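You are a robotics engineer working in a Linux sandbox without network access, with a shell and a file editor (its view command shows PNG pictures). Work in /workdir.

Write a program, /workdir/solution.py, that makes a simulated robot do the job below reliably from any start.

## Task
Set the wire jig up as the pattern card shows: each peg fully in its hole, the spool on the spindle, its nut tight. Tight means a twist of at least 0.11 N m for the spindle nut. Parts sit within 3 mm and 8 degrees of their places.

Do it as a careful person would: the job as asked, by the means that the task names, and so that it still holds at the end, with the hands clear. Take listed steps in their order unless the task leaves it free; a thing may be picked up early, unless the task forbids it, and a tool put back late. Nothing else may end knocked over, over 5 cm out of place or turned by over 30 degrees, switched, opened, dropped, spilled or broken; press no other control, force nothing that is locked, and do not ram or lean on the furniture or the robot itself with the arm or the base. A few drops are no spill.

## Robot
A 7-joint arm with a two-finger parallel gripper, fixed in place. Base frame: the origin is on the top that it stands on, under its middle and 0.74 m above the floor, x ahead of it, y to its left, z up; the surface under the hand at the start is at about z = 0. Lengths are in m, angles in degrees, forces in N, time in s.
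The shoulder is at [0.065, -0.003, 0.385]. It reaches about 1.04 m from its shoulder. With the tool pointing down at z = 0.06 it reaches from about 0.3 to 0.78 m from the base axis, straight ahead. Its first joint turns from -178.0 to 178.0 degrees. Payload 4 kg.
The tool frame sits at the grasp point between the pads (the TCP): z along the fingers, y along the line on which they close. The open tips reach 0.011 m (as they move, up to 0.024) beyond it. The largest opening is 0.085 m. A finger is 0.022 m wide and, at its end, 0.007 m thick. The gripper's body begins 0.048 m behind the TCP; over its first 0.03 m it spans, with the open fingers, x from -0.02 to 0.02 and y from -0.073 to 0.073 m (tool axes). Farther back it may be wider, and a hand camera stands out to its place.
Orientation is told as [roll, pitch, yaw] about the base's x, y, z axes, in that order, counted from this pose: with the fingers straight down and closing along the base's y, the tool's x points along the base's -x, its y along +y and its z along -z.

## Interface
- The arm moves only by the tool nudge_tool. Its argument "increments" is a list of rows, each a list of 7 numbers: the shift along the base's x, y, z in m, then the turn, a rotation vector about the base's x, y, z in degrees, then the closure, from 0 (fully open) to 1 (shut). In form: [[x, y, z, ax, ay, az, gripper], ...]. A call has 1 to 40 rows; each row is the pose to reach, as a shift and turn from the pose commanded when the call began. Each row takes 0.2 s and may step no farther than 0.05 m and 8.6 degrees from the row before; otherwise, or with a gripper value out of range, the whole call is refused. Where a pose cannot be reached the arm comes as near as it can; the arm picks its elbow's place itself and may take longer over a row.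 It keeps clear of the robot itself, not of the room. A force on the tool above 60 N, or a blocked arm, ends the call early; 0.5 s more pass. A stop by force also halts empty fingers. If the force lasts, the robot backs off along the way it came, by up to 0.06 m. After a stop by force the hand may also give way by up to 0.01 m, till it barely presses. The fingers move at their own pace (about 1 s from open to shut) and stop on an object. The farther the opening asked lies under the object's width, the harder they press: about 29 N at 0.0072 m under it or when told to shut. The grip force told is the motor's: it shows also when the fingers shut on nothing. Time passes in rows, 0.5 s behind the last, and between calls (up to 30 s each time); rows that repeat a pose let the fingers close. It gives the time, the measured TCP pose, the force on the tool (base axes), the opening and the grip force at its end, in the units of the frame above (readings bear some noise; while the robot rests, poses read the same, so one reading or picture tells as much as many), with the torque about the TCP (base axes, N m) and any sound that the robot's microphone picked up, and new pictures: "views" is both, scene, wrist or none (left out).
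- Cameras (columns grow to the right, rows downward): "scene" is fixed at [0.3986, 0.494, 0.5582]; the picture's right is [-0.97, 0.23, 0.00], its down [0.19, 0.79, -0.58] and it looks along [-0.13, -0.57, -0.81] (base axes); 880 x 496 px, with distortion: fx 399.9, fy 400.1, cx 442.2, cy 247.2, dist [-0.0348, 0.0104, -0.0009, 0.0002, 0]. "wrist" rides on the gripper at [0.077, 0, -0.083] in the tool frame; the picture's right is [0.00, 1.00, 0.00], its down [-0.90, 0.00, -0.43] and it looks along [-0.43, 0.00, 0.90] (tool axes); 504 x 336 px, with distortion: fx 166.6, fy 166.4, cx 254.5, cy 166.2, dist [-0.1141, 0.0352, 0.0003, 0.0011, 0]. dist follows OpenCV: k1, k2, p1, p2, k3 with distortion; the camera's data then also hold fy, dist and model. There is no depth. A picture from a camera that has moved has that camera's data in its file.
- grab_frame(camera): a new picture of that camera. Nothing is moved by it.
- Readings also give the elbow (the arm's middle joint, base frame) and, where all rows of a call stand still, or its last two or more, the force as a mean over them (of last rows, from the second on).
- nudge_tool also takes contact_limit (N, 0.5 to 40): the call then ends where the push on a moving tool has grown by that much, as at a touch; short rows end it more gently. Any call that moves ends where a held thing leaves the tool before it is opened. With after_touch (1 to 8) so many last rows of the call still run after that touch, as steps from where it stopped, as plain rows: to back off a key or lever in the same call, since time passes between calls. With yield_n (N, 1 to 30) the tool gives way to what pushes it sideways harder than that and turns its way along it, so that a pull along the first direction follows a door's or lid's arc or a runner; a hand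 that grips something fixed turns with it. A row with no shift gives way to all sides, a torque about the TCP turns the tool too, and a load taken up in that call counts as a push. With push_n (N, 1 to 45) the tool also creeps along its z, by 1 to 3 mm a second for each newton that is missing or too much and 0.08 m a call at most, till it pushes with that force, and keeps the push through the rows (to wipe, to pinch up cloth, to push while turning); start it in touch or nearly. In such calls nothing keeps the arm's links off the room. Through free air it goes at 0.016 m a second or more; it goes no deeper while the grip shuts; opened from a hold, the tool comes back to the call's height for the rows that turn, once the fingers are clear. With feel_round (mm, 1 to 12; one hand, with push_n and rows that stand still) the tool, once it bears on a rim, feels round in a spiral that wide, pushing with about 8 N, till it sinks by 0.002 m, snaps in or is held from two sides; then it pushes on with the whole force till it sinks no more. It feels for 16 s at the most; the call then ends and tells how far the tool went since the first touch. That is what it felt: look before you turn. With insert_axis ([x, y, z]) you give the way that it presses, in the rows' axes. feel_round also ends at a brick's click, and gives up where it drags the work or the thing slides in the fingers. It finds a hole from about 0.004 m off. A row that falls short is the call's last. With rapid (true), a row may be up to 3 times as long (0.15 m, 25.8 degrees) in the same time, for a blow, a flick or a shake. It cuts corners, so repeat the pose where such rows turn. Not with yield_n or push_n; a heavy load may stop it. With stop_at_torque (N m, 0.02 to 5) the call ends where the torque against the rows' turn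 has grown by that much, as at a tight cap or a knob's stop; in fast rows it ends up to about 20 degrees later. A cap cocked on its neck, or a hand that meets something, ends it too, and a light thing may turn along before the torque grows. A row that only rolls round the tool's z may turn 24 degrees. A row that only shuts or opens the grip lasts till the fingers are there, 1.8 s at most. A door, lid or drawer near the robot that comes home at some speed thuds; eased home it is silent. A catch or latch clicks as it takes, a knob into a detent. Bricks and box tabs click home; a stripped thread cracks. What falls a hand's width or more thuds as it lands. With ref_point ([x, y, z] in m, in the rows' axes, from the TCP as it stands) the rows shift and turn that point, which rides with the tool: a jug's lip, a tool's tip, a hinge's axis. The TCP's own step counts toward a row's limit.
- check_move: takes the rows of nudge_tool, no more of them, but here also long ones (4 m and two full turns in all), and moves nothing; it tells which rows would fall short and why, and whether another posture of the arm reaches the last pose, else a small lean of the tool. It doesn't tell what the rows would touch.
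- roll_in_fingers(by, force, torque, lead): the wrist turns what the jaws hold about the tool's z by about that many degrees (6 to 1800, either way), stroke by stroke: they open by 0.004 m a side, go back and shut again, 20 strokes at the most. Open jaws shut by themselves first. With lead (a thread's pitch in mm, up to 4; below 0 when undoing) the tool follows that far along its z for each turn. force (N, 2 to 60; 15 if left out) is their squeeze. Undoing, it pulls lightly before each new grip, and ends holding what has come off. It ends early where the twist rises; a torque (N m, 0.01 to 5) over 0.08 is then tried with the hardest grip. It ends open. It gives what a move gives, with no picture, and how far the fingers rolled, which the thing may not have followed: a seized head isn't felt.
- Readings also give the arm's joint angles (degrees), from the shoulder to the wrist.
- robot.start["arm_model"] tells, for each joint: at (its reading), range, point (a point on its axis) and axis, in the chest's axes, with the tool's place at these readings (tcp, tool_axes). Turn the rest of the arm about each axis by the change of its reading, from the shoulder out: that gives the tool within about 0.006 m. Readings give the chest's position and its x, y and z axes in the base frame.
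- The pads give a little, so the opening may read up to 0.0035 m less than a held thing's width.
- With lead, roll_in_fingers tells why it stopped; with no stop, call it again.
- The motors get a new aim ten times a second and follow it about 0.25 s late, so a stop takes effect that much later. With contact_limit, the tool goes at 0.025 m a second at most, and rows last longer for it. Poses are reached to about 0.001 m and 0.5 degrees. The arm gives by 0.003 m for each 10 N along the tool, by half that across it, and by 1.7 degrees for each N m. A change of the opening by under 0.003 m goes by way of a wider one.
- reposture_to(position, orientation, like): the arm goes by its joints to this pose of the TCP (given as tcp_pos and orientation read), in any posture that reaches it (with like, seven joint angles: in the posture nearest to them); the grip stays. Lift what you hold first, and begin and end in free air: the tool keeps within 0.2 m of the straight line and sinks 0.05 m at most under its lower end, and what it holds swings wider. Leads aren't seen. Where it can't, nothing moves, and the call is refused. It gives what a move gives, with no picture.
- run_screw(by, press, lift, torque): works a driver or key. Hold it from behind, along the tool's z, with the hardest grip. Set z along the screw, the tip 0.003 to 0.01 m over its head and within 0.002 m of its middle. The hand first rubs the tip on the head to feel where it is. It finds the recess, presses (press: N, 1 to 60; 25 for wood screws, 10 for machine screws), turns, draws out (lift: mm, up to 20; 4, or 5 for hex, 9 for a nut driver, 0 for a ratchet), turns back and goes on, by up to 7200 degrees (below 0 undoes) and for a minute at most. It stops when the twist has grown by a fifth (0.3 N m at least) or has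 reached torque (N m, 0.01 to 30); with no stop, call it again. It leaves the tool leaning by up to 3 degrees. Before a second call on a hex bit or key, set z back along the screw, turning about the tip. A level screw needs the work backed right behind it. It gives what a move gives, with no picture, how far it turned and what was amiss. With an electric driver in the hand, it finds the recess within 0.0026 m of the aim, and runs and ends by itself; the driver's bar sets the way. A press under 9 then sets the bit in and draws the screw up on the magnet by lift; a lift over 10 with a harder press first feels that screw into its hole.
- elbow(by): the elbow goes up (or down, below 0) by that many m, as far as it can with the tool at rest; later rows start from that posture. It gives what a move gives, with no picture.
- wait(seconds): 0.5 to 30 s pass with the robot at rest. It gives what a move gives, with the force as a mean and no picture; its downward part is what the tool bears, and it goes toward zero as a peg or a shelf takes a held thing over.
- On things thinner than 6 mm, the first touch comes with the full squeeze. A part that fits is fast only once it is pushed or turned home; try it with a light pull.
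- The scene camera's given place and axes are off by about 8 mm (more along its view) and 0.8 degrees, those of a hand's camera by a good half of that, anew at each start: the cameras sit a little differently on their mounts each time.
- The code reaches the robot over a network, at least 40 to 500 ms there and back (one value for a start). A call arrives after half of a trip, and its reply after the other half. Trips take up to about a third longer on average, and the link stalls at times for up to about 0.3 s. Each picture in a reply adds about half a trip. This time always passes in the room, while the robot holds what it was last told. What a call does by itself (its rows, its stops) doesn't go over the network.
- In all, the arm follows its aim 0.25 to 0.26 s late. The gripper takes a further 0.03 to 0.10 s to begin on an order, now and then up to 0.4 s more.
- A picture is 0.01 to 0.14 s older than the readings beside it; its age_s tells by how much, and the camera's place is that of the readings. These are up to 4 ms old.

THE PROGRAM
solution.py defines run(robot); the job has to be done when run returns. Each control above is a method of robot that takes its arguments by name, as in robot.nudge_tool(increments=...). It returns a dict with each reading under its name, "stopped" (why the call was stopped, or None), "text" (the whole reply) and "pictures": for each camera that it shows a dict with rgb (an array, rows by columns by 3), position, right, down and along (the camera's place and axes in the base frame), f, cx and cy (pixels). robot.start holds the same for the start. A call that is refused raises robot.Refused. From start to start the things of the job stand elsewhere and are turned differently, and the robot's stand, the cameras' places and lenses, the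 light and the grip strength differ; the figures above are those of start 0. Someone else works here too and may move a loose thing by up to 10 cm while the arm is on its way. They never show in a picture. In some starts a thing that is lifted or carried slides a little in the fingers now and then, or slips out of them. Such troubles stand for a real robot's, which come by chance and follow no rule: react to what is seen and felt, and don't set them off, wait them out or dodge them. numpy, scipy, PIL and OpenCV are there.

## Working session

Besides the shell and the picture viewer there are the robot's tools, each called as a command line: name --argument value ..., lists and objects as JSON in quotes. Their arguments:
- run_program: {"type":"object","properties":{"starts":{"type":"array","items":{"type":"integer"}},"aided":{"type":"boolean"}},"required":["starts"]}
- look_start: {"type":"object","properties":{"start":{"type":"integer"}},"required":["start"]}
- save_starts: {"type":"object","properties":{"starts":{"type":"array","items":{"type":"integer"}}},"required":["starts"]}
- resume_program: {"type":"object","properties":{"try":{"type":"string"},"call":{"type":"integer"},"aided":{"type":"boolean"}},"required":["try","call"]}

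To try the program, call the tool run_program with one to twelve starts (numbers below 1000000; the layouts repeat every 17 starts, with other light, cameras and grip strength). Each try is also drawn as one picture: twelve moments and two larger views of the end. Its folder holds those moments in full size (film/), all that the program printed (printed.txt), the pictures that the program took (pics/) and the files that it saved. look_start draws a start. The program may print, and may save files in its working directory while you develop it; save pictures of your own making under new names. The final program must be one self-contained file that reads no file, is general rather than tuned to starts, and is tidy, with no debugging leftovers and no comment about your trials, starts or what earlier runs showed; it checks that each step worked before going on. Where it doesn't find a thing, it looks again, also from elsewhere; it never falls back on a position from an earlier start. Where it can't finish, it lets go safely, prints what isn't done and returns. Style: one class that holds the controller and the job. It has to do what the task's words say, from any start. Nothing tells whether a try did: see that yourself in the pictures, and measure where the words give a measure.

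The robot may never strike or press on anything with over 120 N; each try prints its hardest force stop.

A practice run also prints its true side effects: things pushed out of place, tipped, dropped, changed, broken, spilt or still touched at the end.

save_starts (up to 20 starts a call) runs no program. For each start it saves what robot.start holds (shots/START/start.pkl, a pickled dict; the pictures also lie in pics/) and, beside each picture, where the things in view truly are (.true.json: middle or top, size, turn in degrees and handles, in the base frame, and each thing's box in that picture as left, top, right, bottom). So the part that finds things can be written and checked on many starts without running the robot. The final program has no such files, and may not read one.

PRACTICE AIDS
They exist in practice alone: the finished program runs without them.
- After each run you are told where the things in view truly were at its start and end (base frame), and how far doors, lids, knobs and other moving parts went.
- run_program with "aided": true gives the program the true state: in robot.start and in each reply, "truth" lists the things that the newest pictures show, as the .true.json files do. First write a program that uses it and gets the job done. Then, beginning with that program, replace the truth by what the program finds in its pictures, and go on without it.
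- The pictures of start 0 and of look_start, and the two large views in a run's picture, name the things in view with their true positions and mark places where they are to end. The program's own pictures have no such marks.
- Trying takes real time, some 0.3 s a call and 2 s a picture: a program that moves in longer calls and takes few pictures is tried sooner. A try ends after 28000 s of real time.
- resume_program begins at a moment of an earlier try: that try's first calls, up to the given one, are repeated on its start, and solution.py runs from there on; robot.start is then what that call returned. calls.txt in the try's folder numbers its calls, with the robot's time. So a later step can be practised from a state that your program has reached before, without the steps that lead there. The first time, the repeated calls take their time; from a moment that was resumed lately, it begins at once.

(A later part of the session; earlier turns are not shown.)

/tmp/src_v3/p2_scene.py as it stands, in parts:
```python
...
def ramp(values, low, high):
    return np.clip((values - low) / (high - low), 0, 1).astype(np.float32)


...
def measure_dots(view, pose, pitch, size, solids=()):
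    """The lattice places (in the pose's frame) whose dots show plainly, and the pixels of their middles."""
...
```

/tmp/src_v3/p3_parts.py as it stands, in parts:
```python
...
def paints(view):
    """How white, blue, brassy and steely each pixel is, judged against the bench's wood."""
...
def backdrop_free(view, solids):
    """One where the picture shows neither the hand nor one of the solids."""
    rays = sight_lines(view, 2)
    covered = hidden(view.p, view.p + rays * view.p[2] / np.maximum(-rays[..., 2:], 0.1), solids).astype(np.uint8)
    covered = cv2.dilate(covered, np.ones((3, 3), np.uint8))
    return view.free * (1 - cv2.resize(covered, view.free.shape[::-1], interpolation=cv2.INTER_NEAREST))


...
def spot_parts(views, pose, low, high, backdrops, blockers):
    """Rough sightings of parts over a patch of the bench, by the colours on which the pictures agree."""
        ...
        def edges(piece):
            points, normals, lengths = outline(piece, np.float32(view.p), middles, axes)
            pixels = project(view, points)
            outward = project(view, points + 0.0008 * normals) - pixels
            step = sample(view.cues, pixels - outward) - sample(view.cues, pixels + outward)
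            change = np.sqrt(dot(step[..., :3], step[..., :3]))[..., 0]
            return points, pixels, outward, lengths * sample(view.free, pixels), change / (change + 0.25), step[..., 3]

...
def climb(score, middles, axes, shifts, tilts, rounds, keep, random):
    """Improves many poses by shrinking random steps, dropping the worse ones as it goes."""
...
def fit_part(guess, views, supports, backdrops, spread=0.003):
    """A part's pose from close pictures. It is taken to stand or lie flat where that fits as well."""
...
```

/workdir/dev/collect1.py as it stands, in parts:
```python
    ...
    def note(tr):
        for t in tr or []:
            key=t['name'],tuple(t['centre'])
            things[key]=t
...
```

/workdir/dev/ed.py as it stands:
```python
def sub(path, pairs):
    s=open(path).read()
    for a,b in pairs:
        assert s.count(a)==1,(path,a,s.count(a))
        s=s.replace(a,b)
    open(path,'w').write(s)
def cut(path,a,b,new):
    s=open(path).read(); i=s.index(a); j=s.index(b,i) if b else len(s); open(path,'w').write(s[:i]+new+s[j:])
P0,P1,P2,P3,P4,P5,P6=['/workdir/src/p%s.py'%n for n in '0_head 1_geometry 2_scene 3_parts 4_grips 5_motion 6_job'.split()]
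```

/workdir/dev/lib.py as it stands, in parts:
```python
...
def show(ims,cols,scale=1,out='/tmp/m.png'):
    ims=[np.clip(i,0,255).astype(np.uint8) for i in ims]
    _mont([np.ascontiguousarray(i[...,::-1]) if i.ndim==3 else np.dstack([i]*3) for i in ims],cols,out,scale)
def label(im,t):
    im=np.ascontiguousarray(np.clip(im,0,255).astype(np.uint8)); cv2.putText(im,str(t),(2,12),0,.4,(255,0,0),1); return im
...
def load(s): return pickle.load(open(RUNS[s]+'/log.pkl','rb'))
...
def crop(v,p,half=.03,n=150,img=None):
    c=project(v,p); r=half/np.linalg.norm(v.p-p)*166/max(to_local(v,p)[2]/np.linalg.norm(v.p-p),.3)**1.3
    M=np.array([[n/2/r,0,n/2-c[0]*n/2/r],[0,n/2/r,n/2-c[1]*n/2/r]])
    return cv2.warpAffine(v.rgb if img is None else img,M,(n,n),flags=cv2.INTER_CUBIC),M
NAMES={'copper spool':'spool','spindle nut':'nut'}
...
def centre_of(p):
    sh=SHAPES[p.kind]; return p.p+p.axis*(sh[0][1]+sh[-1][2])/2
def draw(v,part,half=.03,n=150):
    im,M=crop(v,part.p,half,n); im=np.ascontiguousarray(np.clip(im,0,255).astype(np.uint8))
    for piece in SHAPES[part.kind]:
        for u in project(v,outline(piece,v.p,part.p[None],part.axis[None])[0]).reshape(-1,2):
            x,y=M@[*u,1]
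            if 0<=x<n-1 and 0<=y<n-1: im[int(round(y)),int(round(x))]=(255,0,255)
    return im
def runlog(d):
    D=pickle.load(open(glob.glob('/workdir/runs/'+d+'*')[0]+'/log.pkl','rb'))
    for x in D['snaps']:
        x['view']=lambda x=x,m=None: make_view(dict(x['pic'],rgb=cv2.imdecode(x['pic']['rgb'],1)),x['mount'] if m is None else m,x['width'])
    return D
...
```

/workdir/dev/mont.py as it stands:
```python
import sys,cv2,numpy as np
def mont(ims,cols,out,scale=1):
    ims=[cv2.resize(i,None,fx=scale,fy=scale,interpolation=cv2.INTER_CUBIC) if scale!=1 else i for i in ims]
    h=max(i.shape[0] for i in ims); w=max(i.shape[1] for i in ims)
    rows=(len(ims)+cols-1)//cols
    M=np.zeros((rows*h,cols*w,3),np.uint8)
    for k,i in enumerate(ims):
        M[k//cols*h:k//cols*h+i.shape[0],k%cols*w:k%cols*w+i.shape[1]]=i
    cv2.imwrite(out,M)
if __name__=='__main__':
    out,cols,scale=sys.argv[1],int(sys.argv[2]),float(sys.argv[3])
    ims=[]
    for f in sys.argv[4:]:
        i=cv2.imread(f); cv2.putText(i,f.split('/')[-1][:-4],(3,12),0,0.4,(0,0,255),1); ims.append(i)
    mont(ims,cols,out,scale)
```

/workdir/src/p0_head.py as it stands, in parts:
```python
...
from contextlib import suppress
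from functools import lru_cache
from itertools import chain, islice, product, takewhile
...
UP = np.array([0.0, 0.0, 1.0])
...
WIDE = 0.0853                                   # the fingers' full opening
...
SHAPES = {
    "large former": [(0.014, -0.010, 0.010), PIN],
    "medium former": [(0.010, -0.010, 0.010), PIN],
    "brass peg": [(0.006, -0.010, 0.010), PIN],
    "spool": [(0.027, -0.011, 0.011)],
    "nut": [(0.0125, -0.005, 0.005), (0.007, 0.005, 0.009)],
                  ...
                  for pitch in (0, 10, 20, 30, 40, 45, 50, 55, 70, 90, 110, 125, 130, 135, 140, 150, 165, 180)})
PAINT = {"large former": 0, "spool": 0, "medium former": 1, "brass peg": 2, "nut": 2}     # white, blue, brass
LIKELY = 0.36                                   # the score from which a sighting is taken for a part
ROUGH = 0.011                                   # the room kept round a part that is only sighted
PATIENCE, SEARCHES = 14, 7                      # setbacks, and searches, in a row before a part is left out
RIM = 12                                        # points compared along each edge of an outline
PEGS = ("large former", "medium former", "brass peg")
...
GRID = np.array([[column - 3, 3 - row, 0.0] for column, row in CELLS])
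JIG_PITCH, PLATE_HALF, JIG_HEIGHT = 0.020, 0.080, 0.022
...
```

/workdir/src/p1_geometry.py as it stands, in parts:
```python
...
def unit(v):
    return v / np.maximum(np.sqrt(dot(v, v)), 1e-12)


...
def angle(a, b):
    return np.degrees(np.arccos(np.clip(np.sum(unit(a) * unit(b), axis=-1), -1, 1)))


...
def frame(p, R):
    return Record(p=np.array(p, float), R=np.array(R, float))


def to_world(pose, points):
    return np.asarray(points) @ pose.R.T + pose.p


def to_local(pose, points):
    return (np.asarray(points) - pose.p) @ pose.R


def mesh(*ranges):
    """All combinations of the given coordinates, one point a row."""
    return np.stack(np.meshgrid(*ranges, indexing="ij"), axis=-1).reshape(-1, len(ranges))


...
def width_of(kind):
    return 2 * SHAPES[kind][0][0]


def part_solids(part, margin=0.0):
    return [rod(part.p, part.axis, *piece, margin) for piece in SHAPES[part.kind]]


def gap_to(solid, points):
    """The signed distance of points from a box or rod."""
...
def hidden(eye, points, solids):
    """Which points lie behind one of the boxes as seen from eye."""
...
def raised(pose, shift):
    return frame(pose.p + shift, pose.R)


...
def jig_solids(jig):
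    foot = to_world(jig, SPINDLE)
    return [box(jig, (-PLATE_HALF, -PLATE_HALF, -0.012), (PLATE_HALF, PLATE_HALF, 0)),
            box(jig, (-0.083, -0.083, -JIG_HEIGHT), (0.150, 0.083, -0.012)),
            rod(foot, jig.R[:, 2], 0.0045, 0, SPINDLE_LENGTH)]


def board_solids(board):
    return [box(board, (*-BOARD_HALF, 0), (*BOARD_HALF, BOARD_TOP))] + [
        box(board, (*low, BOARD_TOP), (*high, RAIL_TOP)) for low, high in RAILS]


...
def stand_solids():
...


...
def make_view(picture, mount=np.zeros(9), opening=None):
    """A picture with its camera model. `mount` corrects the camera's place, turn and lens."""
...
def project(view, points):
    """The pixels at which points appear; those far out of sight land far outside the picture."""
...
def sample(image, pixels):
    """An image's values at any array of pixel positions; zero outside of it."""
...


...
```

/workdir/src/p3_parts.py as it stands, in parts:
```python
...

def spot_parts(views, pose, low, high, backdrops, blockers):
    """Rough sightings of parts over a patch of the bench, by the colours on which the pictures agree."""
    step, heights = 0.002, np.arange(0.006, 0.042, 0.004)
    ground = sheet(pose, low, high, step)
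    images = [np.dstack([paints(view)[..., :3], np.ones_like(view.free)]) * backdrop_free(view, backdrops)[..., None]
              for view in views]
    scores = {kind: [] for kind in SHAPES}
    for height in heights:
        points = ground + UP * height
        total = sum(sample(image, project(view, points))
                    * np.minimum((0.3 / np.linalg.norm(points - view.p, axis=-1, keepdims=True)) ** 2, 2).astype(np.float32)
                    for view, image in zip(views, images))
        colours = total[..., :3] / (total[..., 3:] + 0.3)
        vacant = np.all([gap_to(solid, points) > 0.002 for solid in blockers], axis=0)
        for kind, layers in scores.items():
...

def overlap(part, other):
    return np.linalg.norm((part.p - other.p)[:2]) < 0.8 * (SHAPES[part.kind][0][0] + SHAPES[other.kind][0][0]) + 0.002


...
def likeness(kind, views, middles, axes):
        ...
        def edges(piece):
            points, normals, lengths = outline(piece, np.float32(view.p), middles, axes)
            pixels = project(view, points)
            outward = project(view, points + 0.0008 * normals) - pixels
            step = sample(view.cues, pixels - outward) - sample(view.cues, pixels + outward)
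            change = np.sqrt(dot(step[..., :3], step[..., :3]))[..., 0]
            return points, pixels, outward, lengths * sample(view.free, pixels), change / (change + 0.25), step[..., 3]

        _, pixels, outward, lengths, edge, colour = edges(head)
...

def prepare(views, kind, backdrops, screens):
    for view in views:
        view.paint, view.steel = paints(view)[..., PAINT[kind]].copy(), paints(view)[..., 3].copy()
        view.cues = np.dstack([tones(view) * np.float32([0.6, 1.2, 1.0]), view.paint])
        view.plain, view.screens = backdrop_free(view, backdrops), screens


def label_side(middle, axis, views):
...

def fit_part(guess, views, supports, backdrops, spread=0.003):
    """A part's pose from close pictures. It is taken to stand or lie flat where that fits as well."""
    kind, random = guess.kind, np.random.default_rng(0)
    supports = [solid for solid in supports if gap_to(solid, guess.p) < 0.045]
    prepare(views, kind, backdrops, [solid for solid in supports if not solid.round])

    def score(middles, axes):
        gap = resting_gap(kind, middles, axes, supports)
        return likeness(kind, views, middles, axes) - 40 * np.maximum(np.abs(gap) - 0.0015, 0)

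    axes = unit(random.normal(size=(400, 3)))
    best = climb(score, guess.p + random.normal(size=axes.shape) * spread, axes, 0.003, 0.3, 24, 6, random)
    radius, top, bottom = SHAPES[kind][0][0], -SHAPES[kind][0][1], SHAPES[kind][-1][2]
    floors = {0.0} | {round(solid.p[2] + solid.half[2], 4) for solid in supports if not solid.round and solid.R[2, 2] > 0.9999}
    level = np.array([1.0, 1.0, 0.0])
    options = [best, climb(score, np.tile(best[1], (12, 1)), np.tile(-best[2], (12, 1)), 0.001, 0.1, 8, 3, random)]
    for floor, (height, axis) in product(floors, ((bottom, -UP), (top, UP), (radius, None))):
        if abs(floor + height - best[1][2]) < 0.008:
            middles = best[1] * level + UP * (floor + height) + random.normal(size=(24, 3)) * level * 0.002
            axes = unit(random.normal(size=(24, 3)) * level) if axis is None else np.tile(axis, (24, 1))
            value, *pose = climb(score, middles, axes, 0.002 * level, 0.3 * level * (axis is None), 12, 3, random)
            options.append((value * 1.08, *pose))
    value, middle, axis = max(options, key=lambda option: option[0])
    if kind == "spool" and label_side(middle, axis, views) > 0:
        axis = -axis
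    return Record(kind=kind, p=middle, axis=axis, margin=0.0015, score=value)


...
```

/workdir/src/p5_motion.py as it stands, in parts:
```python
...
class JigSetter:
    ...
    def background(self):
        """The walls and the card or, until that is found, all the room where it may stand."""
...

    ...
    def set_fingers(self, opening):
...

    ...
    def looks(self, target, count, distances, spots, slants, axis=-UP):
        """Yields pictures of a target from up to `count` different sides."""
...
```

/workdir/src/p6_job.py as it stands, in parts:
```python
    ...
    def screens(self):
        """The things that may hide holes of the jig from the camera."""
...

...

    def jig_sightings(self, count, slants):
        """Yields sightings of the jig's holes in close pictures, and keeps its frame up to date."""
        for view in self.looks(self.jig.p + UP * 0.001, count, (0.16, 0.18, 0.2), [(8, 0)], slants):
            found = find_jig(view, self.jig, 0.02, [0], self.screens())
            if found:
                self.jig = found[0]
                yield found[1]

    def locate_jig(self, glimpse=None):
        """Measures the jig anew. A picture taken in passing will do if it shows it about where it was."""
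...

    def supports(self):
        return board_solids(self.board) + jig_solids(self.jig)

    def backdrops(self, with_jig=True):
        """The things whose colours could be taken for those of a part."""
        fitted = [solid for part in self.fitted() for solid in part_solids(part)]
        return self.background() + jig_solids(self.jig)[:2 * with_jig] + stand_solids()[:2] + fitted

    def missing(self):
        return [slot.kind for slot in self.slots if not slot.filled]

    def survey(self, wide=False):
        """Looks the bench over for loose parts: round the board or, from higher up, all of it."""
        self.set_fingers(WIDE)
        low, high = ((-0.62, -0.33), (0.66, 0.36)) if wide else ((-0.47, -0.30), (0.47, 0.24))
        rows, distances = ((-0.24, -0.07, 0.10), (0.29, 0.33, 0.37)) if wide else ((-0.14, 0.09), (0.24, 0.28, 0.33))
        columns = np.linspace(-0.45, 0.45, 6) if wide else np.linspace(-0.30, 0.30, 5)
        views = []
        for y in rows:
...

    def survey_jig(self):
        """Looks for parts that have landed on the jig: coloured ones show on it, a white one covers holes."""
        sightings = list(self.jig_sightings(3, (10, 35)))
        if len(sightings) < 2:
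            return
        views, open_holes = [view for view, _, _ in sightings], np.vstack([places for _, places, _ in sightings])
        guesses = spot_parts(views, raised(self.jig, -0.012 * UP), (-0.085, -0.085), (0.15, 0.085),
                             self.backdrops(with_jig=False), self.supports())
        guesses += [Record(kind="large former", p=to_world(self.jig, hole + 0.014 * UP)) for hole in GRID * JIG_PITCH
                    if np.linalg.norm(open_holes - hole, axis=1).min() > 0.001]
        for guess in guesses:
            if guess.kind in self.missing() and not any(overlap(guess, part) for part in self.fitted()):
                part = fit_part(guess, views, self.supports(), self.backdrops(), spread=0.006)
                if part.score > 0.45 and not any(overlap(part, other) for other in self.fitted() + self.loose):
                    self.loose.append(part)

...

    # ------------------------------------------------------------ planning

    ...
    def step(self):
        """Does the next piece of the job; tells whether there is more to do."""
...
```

```bash
cd /workdir && cat > dev/jigsets.py <<'EOF'
"""groups of views (inspect / survey_jig) with true loose parts on or by the jig"""
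exec(open('/workdir/dev/lib.py').read())
SETS=[]
for d in sys.argv[1:]:
    D=runlog(d); groups=[]
    for i,x in enumerate(D['snaps']):
        tag=''.join(x['stack'][-1:])
        if tag in('inspect','survey_jig'):
            g=groups[-1] if groups else None
            if g and g['tag']==tag and g['ids'][-1]==i-1 and len(g['ids'])<(3 if tag=='inspect' else 6): g['ids'].append(i)
            else: groups.append(dict(tag=tag,ids=[i]))
    count={}
    for g in groups:
        xs=[D['snaps'][i] for i in g['ids']]; x=xs[-1]; T=[]
        for y in xs:
            for t in y['truth'] or []:
                k=NAMES.get(t['name'],t['name'])
                if k in SHAPES:
                    l=to_local(x['jig'],t['centre'])
                    fitted=any(sl.kind==k and f and np.linalg.norm((sl.place-l)[:2])<.004 for sl,f in zip(D['slots'],x['filled']))
                    if -.11<l[0]<.18 and abs(l[1])<.11 and not fitted and not any(np.linalg.norm(o['c']-t['centre'])<.003 for o in T): T.append(dict(kind=k,c=np.array(t['centre']),l=l,tilt=t['tilt'],yaw=t['yaw']))
        if g['tag']=='inspect':
            vs=[y['view']() for y in xs]
            T=[t for t in T if len(vs)==3 and all(np.linalg.norm(v.p-t['c'])<.22 and sample(v.free,project(v,t['c'][None]))[0]>.5 and angle(t['c']-v.p,v.R[:,2])<50 for v in vs)]
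            if not T: continue
        key=(g['tag'],tuple((t['kind'],*np.round(t['l']*200)) for t in T),tuple(x['filled']))
        count[key]=count.get(key,0)+1
        if count[key]<=2: SETS.append(dict(run=d,tag=g['tag'],ids=g['ids'],T=T,snaps=[{k:v for k,v in y.items() if k!='view'} for y in xs],env={k:D[k] for k in('board','card','slots')}))
pickle.dump(SETS,open('/workdir/dev/jigsets.pkl','wb'))
print(len(SETS),sum(s['tag']=='survey_jig' for s in SETS))
EOF
python dev/jigsets.py 017_start144 017_start137 017_start140 017_start143 017_start146 017_start151
cat >> dev/lib.py <<'EOF'
_START=None
def scene_of(S):
    global _START
    import copy
    _START=_START or pickle.load(open('/workdir/dev/parts.pkl','rb'))[18]['start']
    J=JigSetter(Record(start=_START)); x=S['snaps'][-1]
    J.board,J.card,J.slots,J.jig,J.mount,J.clutter=S['env']['board'],S['env']['card'],copy.deepcopy(S['env']['slots']),x['jig'],x['mount'],.03
    for sl,f in zip(J.slots,x['filled']): sl.filled=f
    return J,[make_view(dict(y['pic'],rgb=cv2.imdecode(y['pic']['rgb'],1)),y['mount'],y['width']) for y in S['snaps']]
EOF
cat > /tmp/a.py <<'EOF'
exec(open('/workdir/dev/lib.py').read())
SETS=pickle.load(open('dev/jigsets.pkl','rb')); ims=[]; seen=set()
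for n,S in enumerate(SETS):
    for t in S['T']:
        key=(S['run'],t['kind'],*np.round(t['l']*100))
        if key in seen or not(-.085<t['l'][0]<.15 and abs(t['l'][1])<.085): continue
        seen.add(key); J,vs=scene_of(S)
        p=fit_part(Record(kind=t['kind'],p=t['c']),vs,J.supports(),J.backdrops())
        print(n,S['run'][-3:],S['tag'],t['kind'],np.round(t['l']*1e3),t['tilt'],'-> %.2f'%p.score,np.round((centre_of(p)-t['c'])*1e3),round(angle(p.axis,-UP)))
        ims+=[label(draw(v,p,.03,130),'%d %.2f'%(n,p.score)) for v in (vs*2)[:3]]
show(ims,12)
EOF
python /tmp/a.py
```

```text
60 25
0 144 survey_jig large former [35. 12. 12.] 43 -> 0.17 [-0. -1.  0.] 42
0 144 survey_jig brass peg [-19.  17.   6.] 94 -> 0.45 [ 0. -0.  0.] 96
1 144 survey_jig large former [35. 12. 12.] 43 -> 0.17 [-0. -1. -0.] 44
4 137 survey_jig large former [-40.  20.   6.] 0 -> 0.18 [ 0.  0. 10.] 180
4 137 survey_jig large former [-69.  28.  15.] 90 -> 0.60 [ 0. -0. -1.] 90
4 137 survey_jig medium former [-30. -39.  11.] 90 -> 0.41 [ 0.  0. -1.] 90
8 137 survey_jig large former [32. -4. 15.] 90 -> 0.17 [-0.  0. -1.] 90
8 137 survey_jig medium former [106.  12.  -2.] 90 -> 0.43 [-0. -1. -1.] 90
11 140 inspect medium former [ -1. -40.   5.] 0 -> 0.38 [-1. -6.  5.] 90
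12 140 inspect brass peg [ -0. -20.   4.] 0 -> 0.29 [-0. -0. 11.] 180
14 140 survey_jig large former [-67.  19.  14.] 90 -> 0.62 [-0. -1.  0.] 90
14 140 survey_jig brass peg [ -0. -20.  36.] 0 -> 0.34 [  0.   1. -20.] 0
16 140 survey_jig large former [-28.  19.  14.] 90 -> 0.20 [-0. -0.  0.] 90
18 140 survey_jig brass peg [12. -2.  6.] 90 -> 0.50 [-1. -1.  0.] 90
20 140 survey_jig medium former [ -0. -39.   5.] 0 -> 0.31 [ 3. -6.  7.] 68
20 140 survey_jig brass peg [55. -1.  6.] 91 -> 0.53 [-1.  1.  0.] 90
20 140 survey_jig brass peg [ -1. -19.   5.] 0 -> 0.34 [-2.  1. 11.] 0
23 140 inspect brass peg [ 25. -22.   6.] 91 -> 0.54 [-1. -0.  0.] 90
26 140 inspect brass peg [ 3. -4.  6.] 90 -> 0.56 [-1.  0.  0.] 90
38 140 survey_jig spool [115.  21.  -2.] 0 -> 0.62 [-1. -0.  1.] 0
39 140 inspect spool [115.  21.  -2.] 0 -> 0.57 [-0. -0.  1.] 0
41 143 inspect large former [-60. -48.  16.] 0 -> 0.12 [-6. -0. -2.] 90
42 143 inspect brass peg [-56.  36.   6.] 90 -> 0.52 [ 0.  0. -0.] 90
44 143 inspect large former [ 29. -33.  16.] 180 -> 0.22 [-2.  1. -1.] 180
48 146 survey_jig brass peg [-19.  59.   5.] 0 -> 0.28 [ 1.  1. -2.] 0
48 146 survey_jig brass peg [-70. -51.   6.] 90 -> 0.46 [ 1.  1. -0.] 90
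52 146 survey_jig nut [115.  19.  25.] 0 -> 0.69 [ 0. -2. -1.] 2
55 151 survey_jig brass peg [23. 57. 16.] 0 -> 0.43 [ 0.  0. -1.] 0
57 151 survey_jig spool [84. 24. 11.] 19 -> 0.27 [ 0. -0.  0.] 16
```

View /tmp/m.png

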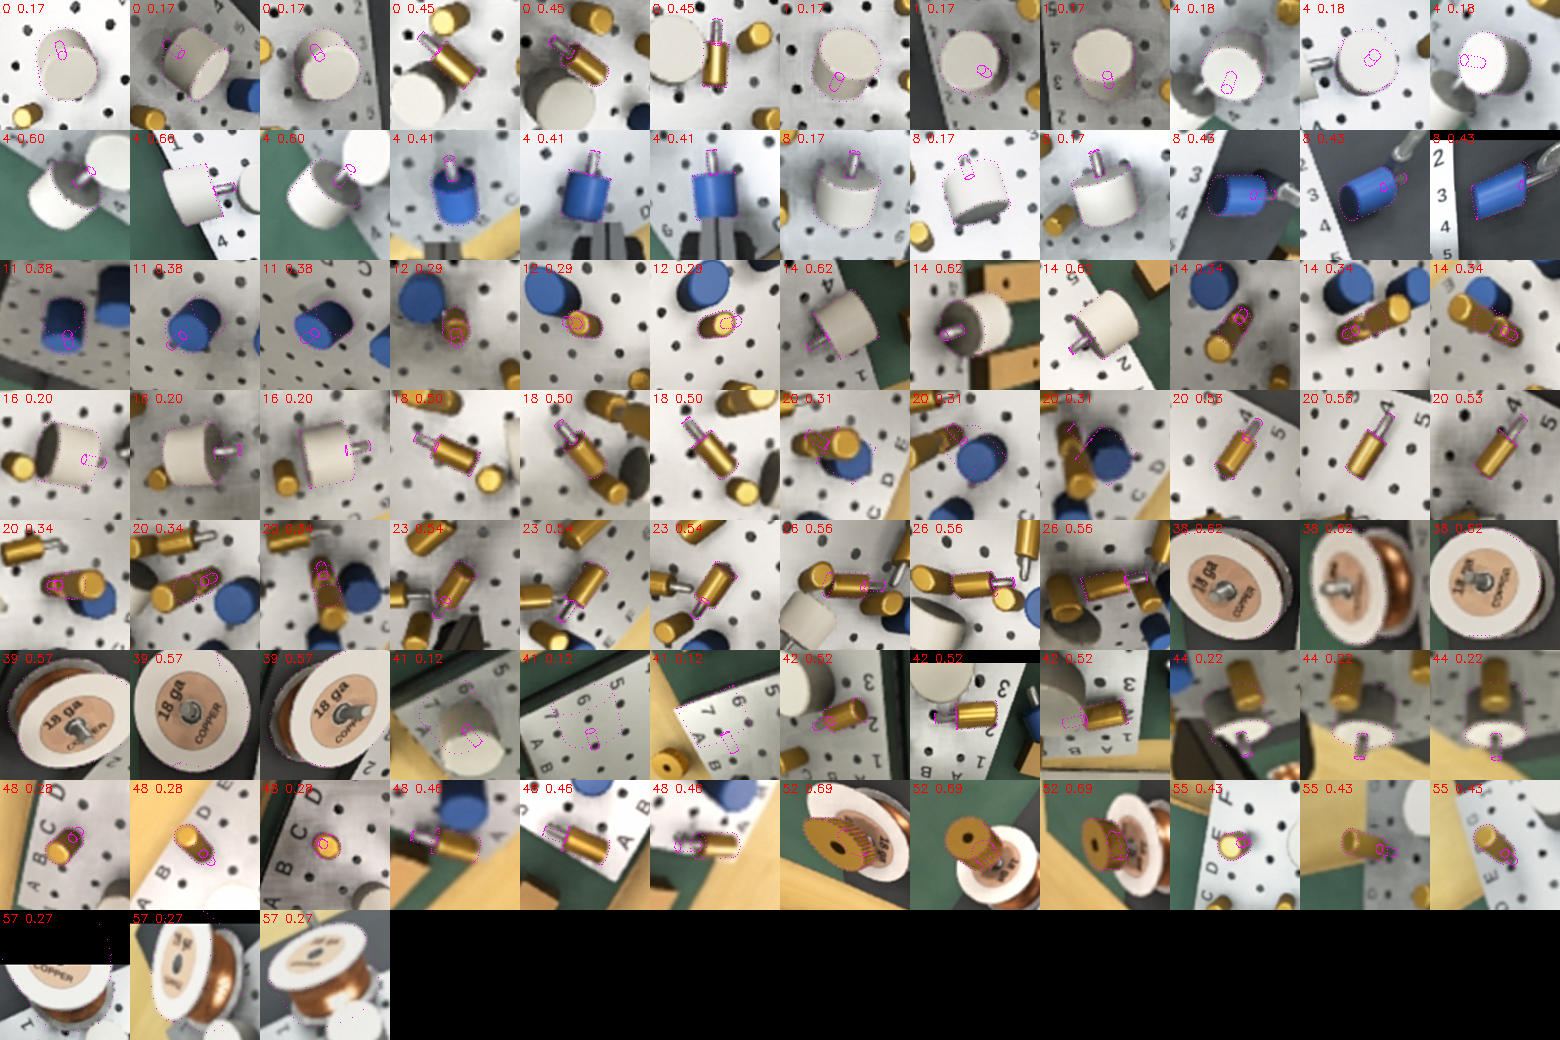

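```bash
cd /workdir && cat > /tmp/e.py <<'EOF'
exec(open('/workdir/dev/ed.py').read())
sub(P3,[('''            return points, pixels, outward, lengths * sample(view.free, pixels), change / (change + 0.25), step[..., 3]
''','''            edge = change / (change + 0.25 - KNEE * sample(view.faint, pixels))
            return points, pixels, outward, lengths * sample(view.free, pixels), edge, step[..., 3]
'''),
('''        view.plain, view.screens = backdrop_free(view, backdrops), screens
''','''        view.plain, view.screens = backdrop_free(view, backdrops), screens
        view.faint = (view.free - view.plain) * view.paint * (PAINT[kind] == 0)
''')])
EOF
python /tmp/e.py; cat > /tmp/a.py <<'EOF'
exec(open('/workdir/dev/lib.py').read())
SETS=pickle.load(open('dev/jigsets.pkl','rb')); ims=[]
for n in (0,4,8,16,44,48,55,57):
    J,vs=scene_of(SETS[n])
    for v in vs[:2]:
        c=to_world(J.jig,[.03,0,0]); ims.append(label(crop(v,c,.13,260)[0],n)); ims.append(crop(v,c,.13,260,paints(v)[...,:3]*255)[0])
show(ims,6)
EOF
python /tmp/a.py
```

```text
(no output)
```

View /tmp/m.png

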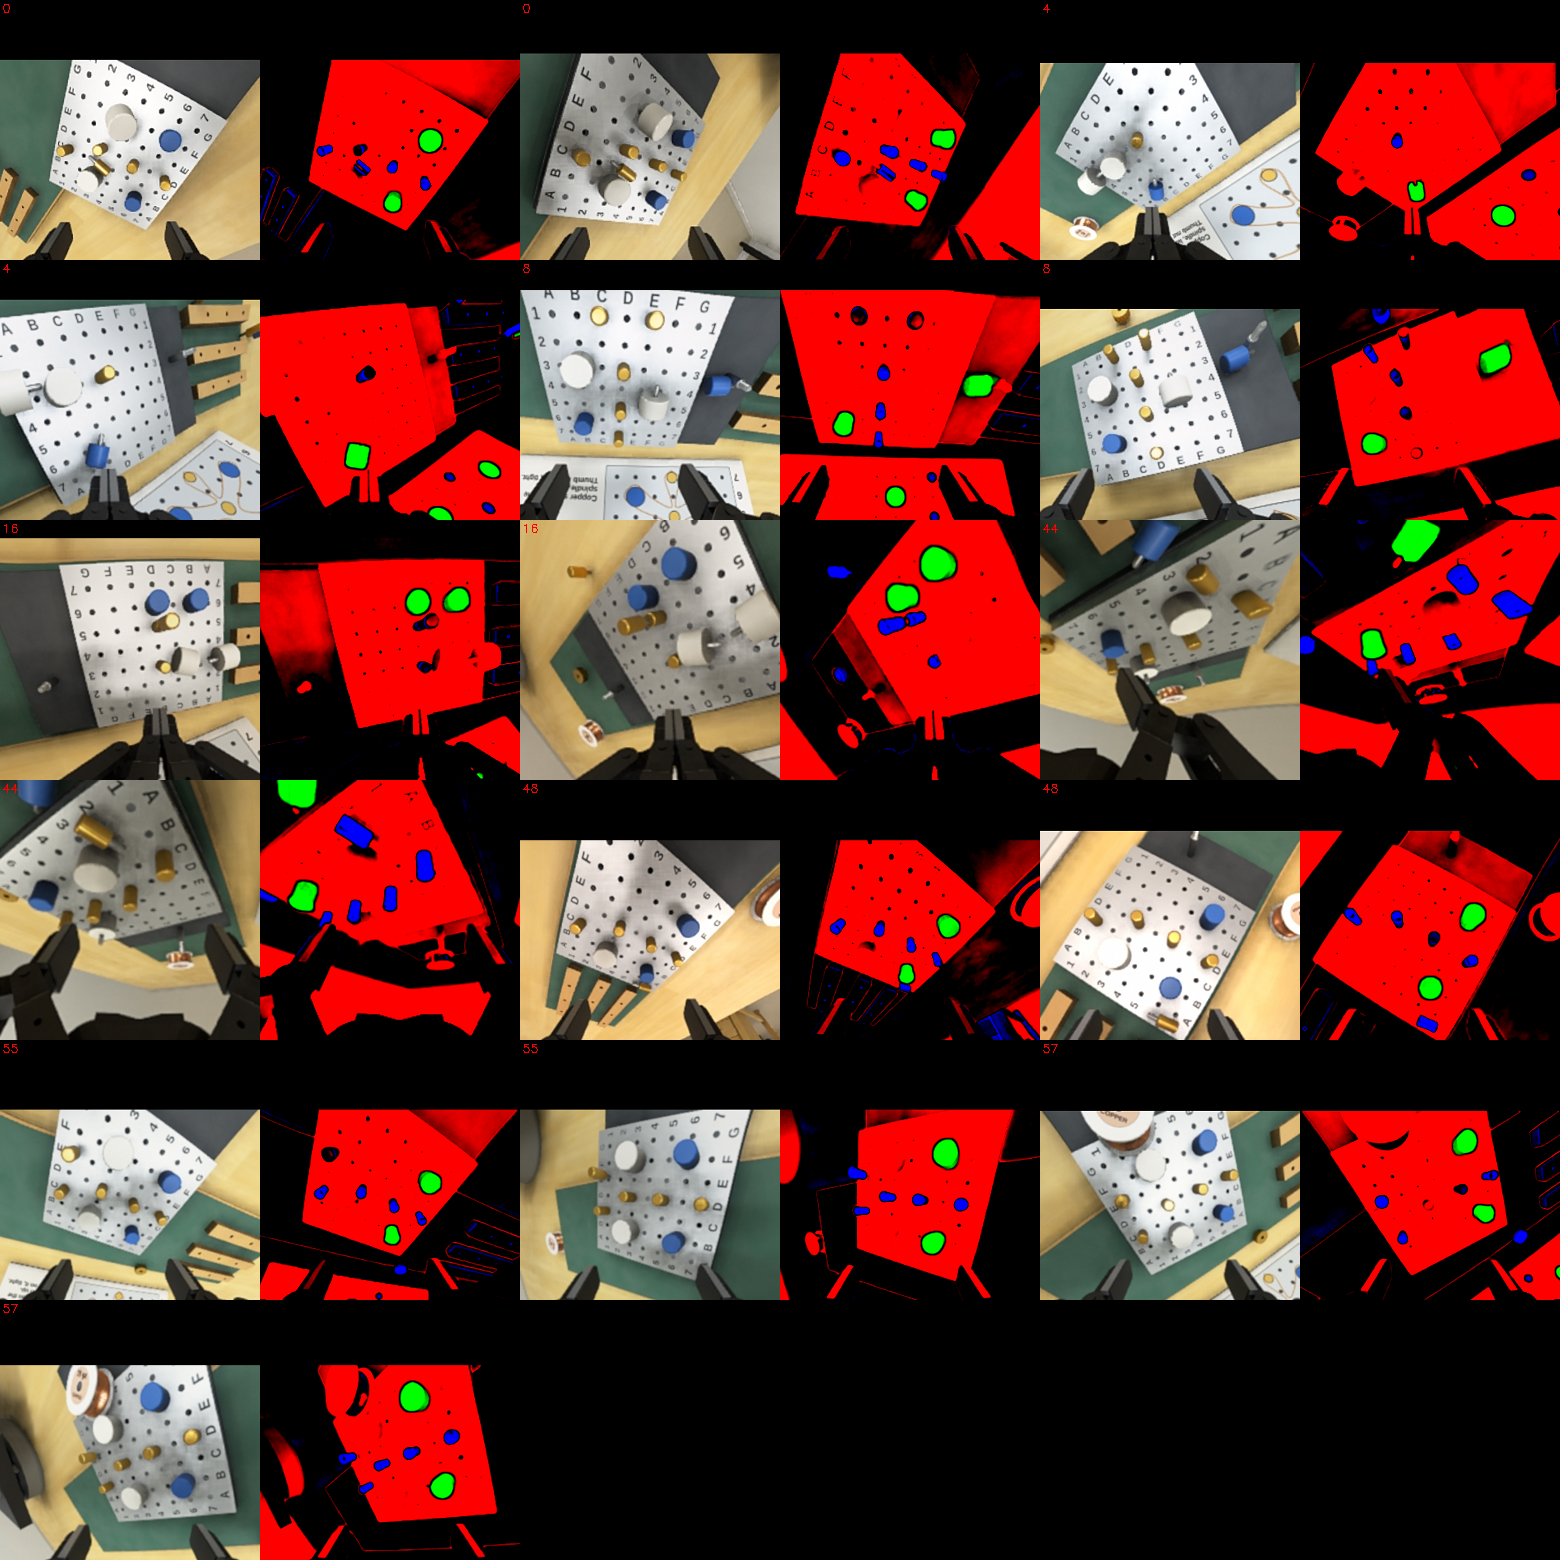

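```bash
cd /workdir && cat > /tmp/e.py <<'EOF'
exec(open('/workdir/dev/ed.py').read())
sub(P3,[('''            edge = change / (change + 0.25 - KNEE * sample(view.faint, pixels))
''','''            edge = change / (change + 0.25 - KNEE * sample(view.faint, pixels) * (piece is head))
'''),
('''def fit_part(guess, views, supports, backdrops, spread=0.003):
    """A part's pose from close pictures. It is taken to stand or lie flat where that fits as well."""
''','''def fit_part(guess, views, supports, backdrops, jig, spread=0.003):
    """A part's pose from close pictures. It is taken to stand, lie flat or sit in a hole where that fits as well."""
'''),
('''    value, middle, axis = max(options, key=lambda option: option[0])
''','''    seats = to_world(jig, GRID * JIG_PITCH + UP * top)
    seats = np.repeat(seats[np.linalg.norm(seats - best[1], axis=1) < 0.02], 6, axis=0)
    if kind in PEGS and len(seats):
        value, *pose = climb(partial(likeness, kind, views), seats, np.tile(-jig.R[:, 2], (len(seats), 1)),
                             0.0007, 0, 8, 3, random)
        options.append((value * 1.08, *pose))
    value, middle, axis = max(options, key=lambda option: option[0])
'''),
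('''def overlap(part, other):
    return np.linalg.norm((part.p - other.p)[:2]) < 0.8 * (SHAPES[part.kind][0][0] + SHAPES[other.kind][0][0]) + 0.002
''','''def covered_places(sightings, jig, screens):
    """The places over the plate where something seems to hide holes from the camera, the plainest first."""
    span, holes, votes, found = np.arange(-0.072, 0.073, 0.004), GRID * JIG_PITCH, 0, []
    places, ends = to_world(jig, mesh(span, span, [0.012])), to_world(jig, holes)
    for view, shown, _ in sightings:
        due = (sample(view.free, project(view, ends)) > 0.99) & ~hidden(view.p, ends, screens)
        plain = np.linalg.norm(holes[:, None] - shown, axis=2).min(axis=1) < 0.001
        misses = np.linalg.norm(np.cross(places[:, None] - view.p, unit(ends - view.p)), axis=2)
        votes = votes + ramp(-misses, -0.017, -0.011) @ (due * np.where(plain, -2, 1))
    while len(found) < 4 and votes.max() > 0.3 * len(sightings):
        found.append(places[votes.argmax()])
        votes = np.where(np.linalg.norm(places - found[-1], axis=1) < 0.02, 0, votes)
    return found


def overlap(part, other):
    """Whether two parts claim the same room; their heights count for less, as they are less sure."""
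    return np.linalg.norm((part.p - other.p) * [1, 1, 0.6]) < 0.4 * (width_of(part.kind) + width_of(other.kind)) + 0.002 \\
        and abs(part.p[2] - other.p[2]) < 0.017
''')])
sub(P0,[('from functools import lru_cache','from functools import lru_cache, partial'),('RIM = 12 ','KNEE = 0.19\nRIM = 12 ')])
sub(P6,[('''    def supports(self):
        return board_solids(self.board) + jig_solids(self.jig)

    def backdrops(self, with_jig=True):
        """The things whose colours could be taken for those of a part."""
        fitted = [solid for part in self.fitted() for solid in part_solids(part)]
        return self.background() + jig_solids(self.jig)[:2 * with_jig] + stand_solids()[:2] + fitted
''','''    def supports(self):
        fitted = [solid for part in self.fitted() for solid in part_solids(part)]
        return board_solids(self.board) + jig_solids(self.jig) + fitted

    def backdrops(self, paint=WHITE):
        """The things whose colours could be taken for those of a part."""
        fitted = [solid for part in self.fitted() for solid in part_solids(part)]
        return self.background() + jig_solids(self.jig)[:2 * (paint == WHITE)] + stand_solids()[:2] + fitted

    def measure(self, guesses, views, spread=0.003):
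        """The parts that pictures bear out at the places guessed."""
        parts, measured = [fit_part(guess, views, self.supports(), self.backdrops(PAINT[guess.kind]), self.jig, spread)
                           for guess in guesses], []
        for part in sorted(parts, key=lambda part: -part.score):
            if part.score > SURE and not any(overlap(part, other) for other in measured + self.fitted()):
                measured.append(part)
        return measured
''')])
sub(P0,[('''PAINT = {"large former": 0, "spool": 0, "medium former": 1, "brass peg": 2, "nut": 2}     # white, blue, brass
LIKELY = 0.36                                   # the score from which a sighting is taken for a part
''','''WHITE, BLUE, BRASS = range(3)
PAINT = {"large former": WHITE, "spool": WHITE, "medium former": BLUE, "brass peg": BRASS, "nut": BRASS}
LIKELY, SURE = 0.36, 0.5                        # scores from which a sighting, and a close fit, is taken for a part
''')])
sub(P3,[('(PAINT[kind] == 0)','(PAINT[kind] == WHITE)')])
EOF
python /tmp/e.py; cat > dev/t_jig.py <<'EOF'
import os; os.environ['OMP_NUM_THREADS']=os.environ['OPENBLAS_NUM_THREADS']='1'
exec(open('/workdir/dev/lib.py').read())
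cv2.setNumThreads(1)
KNEE=float(sys.argv[1])
SETS=pickle.load(open('dev/jigsets.pkl','rb')); seen=set()
for n,S in enumerate(SETS):
    if S['tag']!='survey_jig': continue
    J,vs=scene_of(S); sg=[(v,*measure_dots(v,J.jig,JIG_PITCH,.0045,J.screens())) for v in vs]
    T=[t for t in S['T'] if PAINT[t['kind']]==0]; out=[]
    for g in covered_places(sg,J.jig,J.screens()):
        p=fit_part(Record(kind='large former',p=g),vs,J.supports(),J.backdrops(),J.jig,.006)
        t=min(S['T'],key=lambda t:np.linalg.norm(t['c']-centre_of(p)),default=None)
        e=np.linalg.norm(t['c']-centre_of(p)) if t else 1
        out.append('%s%.2f'%('FIT' if any(overlap(p,o) for o in J.fitted()) else '[%s %.0f/%d e%.0f g%.0f]'%(t['kind'][0],angle(p.axis,-UP),t['tilt'],e*1e3,1e3*np.linalg.norm(g-p.p)) if e<.015 else 'x',p.score))
    print(n,[(t['kind'][0],*np.round(t['l'][:2]*1e3).astype(int).tolist()) for t in T],*out,flush=True)
EOF
(python dev/t_jig.py 0.19 > /tmp/o1 & python dev/t_jig.py 0.13 > /tmp/o2; wait); cat /tmp/o1; echo; cut -d']' -f2- /tmp/o2
```

```text
0 [('l', 35, 12)] [l 42/43 e1 g8]0.47 FIT0.34
1 [('l', 35, 12)] [l 43/43 e1 g8]0.47 FIT0.47
4 [('l', -40, 20), ('l', -69, 28)] [m 75/90 e10 g8]0.24 [l 0/0 e1 g5]0.52 [m 90/90 e12 g21]0.23
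8 [('l', 32, -4)] [l 90/90 e1 g9]0.47
9 [('l', 32, -4)] FIT0.26 [l 90/90 e1 g10]0.39
10 [('l', 33, -4)] FIT0.21 [l 90/90 e1 g12]0.40
14 [('l', -67, 19)] [m 0/0 e5 g3]0.37 x0.19
16 [('l', -28, 19), ('l', -67, 19)] [m 50/0 e10 g8]0.31 [l 90/90 e1 g3]0.49 [l 90/90 e0 g6]0.73 [m 50/0 e10 g16]0.31
18 [('l', -29, 20), ('l', -67, 20)] [l 90/90 e1 g4]0.52 [b 31/0 e13 g12]0.34 [l 90/90 e1 g17]0.52 x0.16
20 [('l', -29, 20), ('l', -67, 20)] [l 90/90 e12 g4]0.47 [m 55/0 e8 g9]0.34 x0.14 FIT0.25
29 [('l', -34, 23), ('l', -67, 20)] [l 90/90 e1 g4]0.53 [m 0/0 e4 g9]0.34 x0.29 [l 90/90 e1 g17]0.53
35 [('l', -34, 22), ('l', -67, 19)] [l 90/90 e1 g4]0.47 [l 90/90 e0 g20]0.74 [m 0/0 e4 g4]0.36 [l 90/90 e0 g3]0.74
36 [('l', -34, 23), ('l', -67, 20)] [l 90/90 e1 g5]0.48 [m 0/0 e11 g10]0.35
38 [('l', -34, 23), ('l', -67, 20), ('s', 115, 21)] [l 90/90 e1 g5]0.51 x0.34 [l 90/90 e1 g20]0.51 x0.27
40 [('l', -34, 23), ('l', -67, 20), ('s', 115, 22)] [l 90/90 e1 g4]0.54 x0.29
48 []
50 []
51 []
52 [] FIT0.26
53 [] x0.20 FIT0.54
55 [] FIT0.24 x0.24
56 [] FIT0.26
57 [('s', 84, 24)] FIT0.26 FIT0.54
58 [('s', 83, 24)] [s 90/19 e7 g14]0.31 FIT0.52
59 [('s', 84, 24)] [s 0/19 e13 g16]0.41

 [l 41/43 e1 g8]0.32 FIT0.24
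 [l 44/43 e1 g8]0.32 FIT0.33
 [m 62/90 e12 g8]0.18 [l 0/0 e1 g5]0.37 [m 90/90 e12 g20]0.18
 [l 90/90 e1 g9]0.32
 x0.15 [l 90/90 e1 g10]0.26
 x0.15 [l 90/90 e1 g12]0.27
 [m 0/0 e5 g3]0.31 x0.09
 [m 52/0 e10 g8]0.25 [l 90/90 e1 g3]0.35 [l 90/90 e0 g6]0.64 [m 50/0 e10 g16]0.26
 [l 90/90 e1 g4]0.38 [b 30/0 e12 g11]0.28 [l 90/90 e1 g17]0.38 x0.09
 [l 90/90 e12 g4]0.33 [m 55/0 e8 g9]0.29 x0.11 FIT0.20
 [l 90/90 e1 g4]0.39 [m 90/0 e11 g8]0.29 [b 27/90 e14 g11]0.21 [l 90/90 e1 g17]0.39
 [l 90/90 e1 g4]0.33 [l 90/90 e0 g20]0.66 [m 0/0 e4 g5]0.30 [l 90/90 e0 g3]0.66
 [l 90/90 e1 g5]0.33 [m 69/0 e13 g8]0.28
 [l 90/90 e1 g5]0.38 [m 0/0 e5 g6]0.28 [l 90/90 e0 g24]0.67 x0.19
 [l 90/90 e1 g4]0.40 x0.23



 FIT0.20
 x0.16 FIT0.38
 FIT0.17 x0.17
 FIT0.18
 FIT0.19 FIT0.39
 x0.26 FIT0.38
 [s 0/19 e13 g16]0.31
```

```bash
cd /workdir && cat > /tmp/e.py <<'EOF'
exec(open('/workdir/dev/ed.py').read())
sub(P3,[('''            edge = change / (change + 0.25 - KNEE * sample(view.faint, pixels) * (piece is head))
            return points, pixels, outward, lengths * sample(view.free, pixels), edge, step[..., 3]

        _, pixels, outward, lengths, edge, colour = edges(head)
        colour += sample(view.paint, pixels - 3 * outward) - sample(view.paint, pixels + 3 * outward)
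        score = np.sum(lengths * (sharp * (edge - 0.15) + 0.4 * framed * colour * sample(view.plain, pixels)), axis=(1, 2))
        for piece in SHAPES[kind][1:]:
            points, pixels, outward, lengths, edge, _ = edges(piece)
''','''            return points, pixels, outward, lengths * sample(view.free, pixels), change, step[..., 3]

        _, pixels, outward, lengths, change, colour = edges(head)
        inner, faint = sample(view.paint, pixels - 3 * outward), sample(view.faint, pixels)
        edge = change / (change + 0.25 - 0.19 * faint * inner)
        colour += inner - sample(view.paint, pixels + 3 * outward)
        colour = colour * sample(view.plain, pixels) + (inner - 0.6) * faint
        score = np.sum(lengths * (sharp * (edge - 0.15) + 0.4 * framed * colour), axis=(1, 2))
        for piece in SHAPES[kind][1:]:
            points, pixels, outward, lengths, change, _ = edges(piece)
            edge = change / (change + 0.25)
'''),
('''(view.free - view.plain) * view.paint * (PAINT[kind] == WHITE)''','''(view.free - view.plain) * (PAINT[kind] == WHITE)'''),
('''def prepare(views, kind, backdrops, screens):
''','''def prepare(views, kind, backdrops, screens):
    """Readies pictures for a kind of part. Against a backdrop, a white part shows by faint edges alone."""
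'''),
('''    return np.linalg.norm((part.p - other.p) * [1, 1, 0.6]) < 0.4 * (width_of(part.kind) + width_of(other.kind)) + 0.002 \\
        and abs(part.p[2] - other.p[2]) < 0.017
''','''    x, y, z = part.p - other.p
    return np.hypot(x, y) < 0.4 * (width_of(part.kind) + width_of(other.kind)) + 0.002 and abs(z) < rise
'''),
('''def overlap(part, other):
    """Whether two parts claim the same room; their heights count for less, as they are less sure."""
''','''def overlap(part, other, rise=np.inf):
    """Whether two parts claim the same room, unless one lies higher than the other by `rise`."""
''')])
sub(P0,[('KNEE = 0.19\n','')])
sub(P6,[('overlap(part, other) for other in measured + self.fitted()):\n                measured.append(part)\n        return measured','overlap(part, other, 0.013) for other in measured + self.fitted()):\n                measured.append(part)\n        return measured'),
('''        for view in self.looks(self.jig.p + UP * 0.001, count, (0.16, 0.18, 0.2), [(8, 0)], slants):
''','''        for view in self.looks(to_world(self.jig, [aside, 0, 0.001]), count, (0.16, 0.18, 0.2), [(8, 0)], slants):
'''),
('def jig_sightings(self, count, slants):','def jig_sightings(self, count, slants, aside=0.0):')])
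cut(P6,'    def survey_jig(self):','    # ------------------------------------------------------------ planning','''    def note(self, parts):
        """Takes newly measured parts in place of the earlier sightings of them."""
        self.loose = parts + [old for old in self.loose if not any(
            PAINT[old.kind] == PAINT[part.kind] and np.linalg.norm(old.p - part.p) < 0.02 for part in parts)]

    def at_jig(self, part, distance=0.03):
        return any(gap_to(solid, part.p) < distance for solid in jig_solids(self.jig))

    def survey_jig(self):
        """Looks for parts that have landed on the jig: coloured ones show on it, white ones cover holes."""
        self.set_fingers(WIDE)
        self.locate_jig()
        sightings = list(self.jig_sightings(3, (10, 35))) + list(self.jig_sightings(2, (10, 35), aside=0.07))
        if len(sightings) < 2:
            return
        views = [view for view, _, _ in sightings]
        spotted = spot_parts(views, raised(self.jig, -0.012 * UP), (-0.11, -0.11), (0.18, 0.11),
                             self.backdrops(BRASS), self.supports(), [kind for kind in SHAPES if PAINT[kind] != WHITE])
        places = [(PAINT[part.kind], part.p) for part in spotted]
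        places += [(WHITE, p) for p in covered_places(sightings, self.jig, self.screens())]
        places += [(WHITE, p) for p in to_world(self.jig, mesh([0.1, 0.13], np.arange(-0.07, 0.08, 0.03), [0.002]))]
        guesses = [Record(kind=kind, p=p) for paint, p in places for kind in set(self.missing()) if PAINT[kind] == paint]
        self.loose = [part for part in self.loose if not self.at_jig(part, 0.02)]
        self.note(self.measure(guesses, views, spread=0.007))
        self.jig_suspect = False

    def inspect(self, rough):
        """Measures a part and its neighbours from close by; returns the part, or None if it is not there."""
        self.set_fingers(WIDE)
        spots = [(22, 0), (18, 30), (18, -30), (-8, 28), (-8, -28), (0, 0)]
        views = list(self.looks(rough.p, 3, (0.125, 0.145, 0.17, 0.2), spots, (15, 48)))
        self.loose = [part for part in self.loose if part is not rough]
        if len(views) < 2:
            return None
        patch = frame(rough.p * [1, 1, 0], np.eye(3))
        guesses = spot_parts(views, patch, (-0.08, -0.08), (0.08, 0.08), self.backdrops(), self.supports())
        guesses = [guess for guess in guesses if np.linalg.norm(guess.p - rough.p) < 0.055]
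        guesses += [rough] * self.at_jig(rough)
        guesses += [Record(kind=kind, p=guess.p) for guess in guesses for kind in set(self.missing()) - {guess.kind}
                    if PAINT[kind] == PAINT[guess.kind] and guess.score < 0.6 and overlap(guess, rough)]
        measured = self.measure(guesses, views)
        self.note(measured)
        same = [part for part in measured if part.kind == rough.kind]
        return min(same, key=lambda part: np.linalg.norm(part.p - rough.p), default=None)

''')
sub(P3,[('def spot_parts(views, pose, low, high, backdrops, blockers):','def spot_parts(views, pose, low, high, backdrops, blockers, kinds=SHAPES):'),
('scores = {kind: [] for kind in SHAPES}','scores = {kind: [] for kind in kinds}')])
EOF
python /tmp/e.py; cat > dev/t_jig.py <<'EOF'
import os; os.environ['OMP_NUM_THREADS']=os.environ['OPENBLAS_NUM_THREADS']='1'
exec(open('/workdir/dev/lib.py').read())
cv2.setNumThreads(1)
SETS=pickle.load(open('dev/jigsets.pkl','rb')); par=int(sys.argv[1]); fp=fit_part; allp=[]
def fit_part(*a,**k):
    r=fp(*a,**k); allp.append(r); return r
for n,S in list(enumerate(SETS))[par::2]:
    J,vs=scene_of(S); sg=[(v,*measure_dots(v,J.jig,JIG_PITCH,.0045,J.screens())) for v in vs]; t0=time.time()
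    J.set_fingers=J.locate_jig=lambda *a:0; J.jig_sightings=lambda c,s,aside=0:[] if aside else sg; J.looks=lambda *a:vs; allp.clear()
    if S['tag']=='survey_jig': J.survey_jig()
    else:
        for t in S['T']: J.inspect(Record(kind=t['kind'],p=t['c']+.002,score=.7,axis=-UP,margin=ROUGH))
    out=[]; left=list(S['T'])
    for p in J.loose:
        t=min([t for t in left if t['kind']==p.kind],key=lambda t:np.linalg.norm(t['c']-centre_of(p)),default=None)
        e=np.linalg.norm(t['c']-centre_of(p)) if t else 1
        if e<.015: left=[u for u in left if u is not t]; out.append('%s%.2f%s'%(p.kind[0],p.score,'' if e<.0025 and abs(angle(p.axis,-UP)-t['tilt'])<12 else '(BAD e%.0f %.0f/%d)'%(e*1e3,angle(p.axis,-UP),t['tilt'])))
        elif J.at_jig(p,.02): out.append('FALSE:%s%.2f%s'%(p.kind[0],p.score,np.round(to_local(J.jig,p.p)*1e3)))
    for t in left: out.append('MISS:%s%s%d best %.2f'%(t['kind'][0],np.round(t['l']*1e3),t['tilt'],max([p.score for p in allp if p.kind==t['kind'] and np.linalg.norm(centre_of(p)-t['c'])<.008],default=-1)))
    rej=[p.score for p in allp if p.score<=SURE and not any(overlap(p,o) for o in J.fitted()) and all(np.linalg.norm(t['c']-p.p)>.02 for t in S['T'])]
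    print(n,S['tag'][:3],*out,'| rej %.2f'%max(rej,default=0),'%.0fs'%(time.time()-t0),flush=True)
EOF
(python dev/t_jig.py 0 > /tmp/o1 2>&1 & python dev/t_jig.py 1 > /tmp/o2 2>&1; wait); sort -n /tmp/o1 /tmp/o2 | sed 's/  */ /g'
```

```text
Still running in the background as job /tmp/bash_jobs.1000/70c56ebe9b38 (pid 7004).
```

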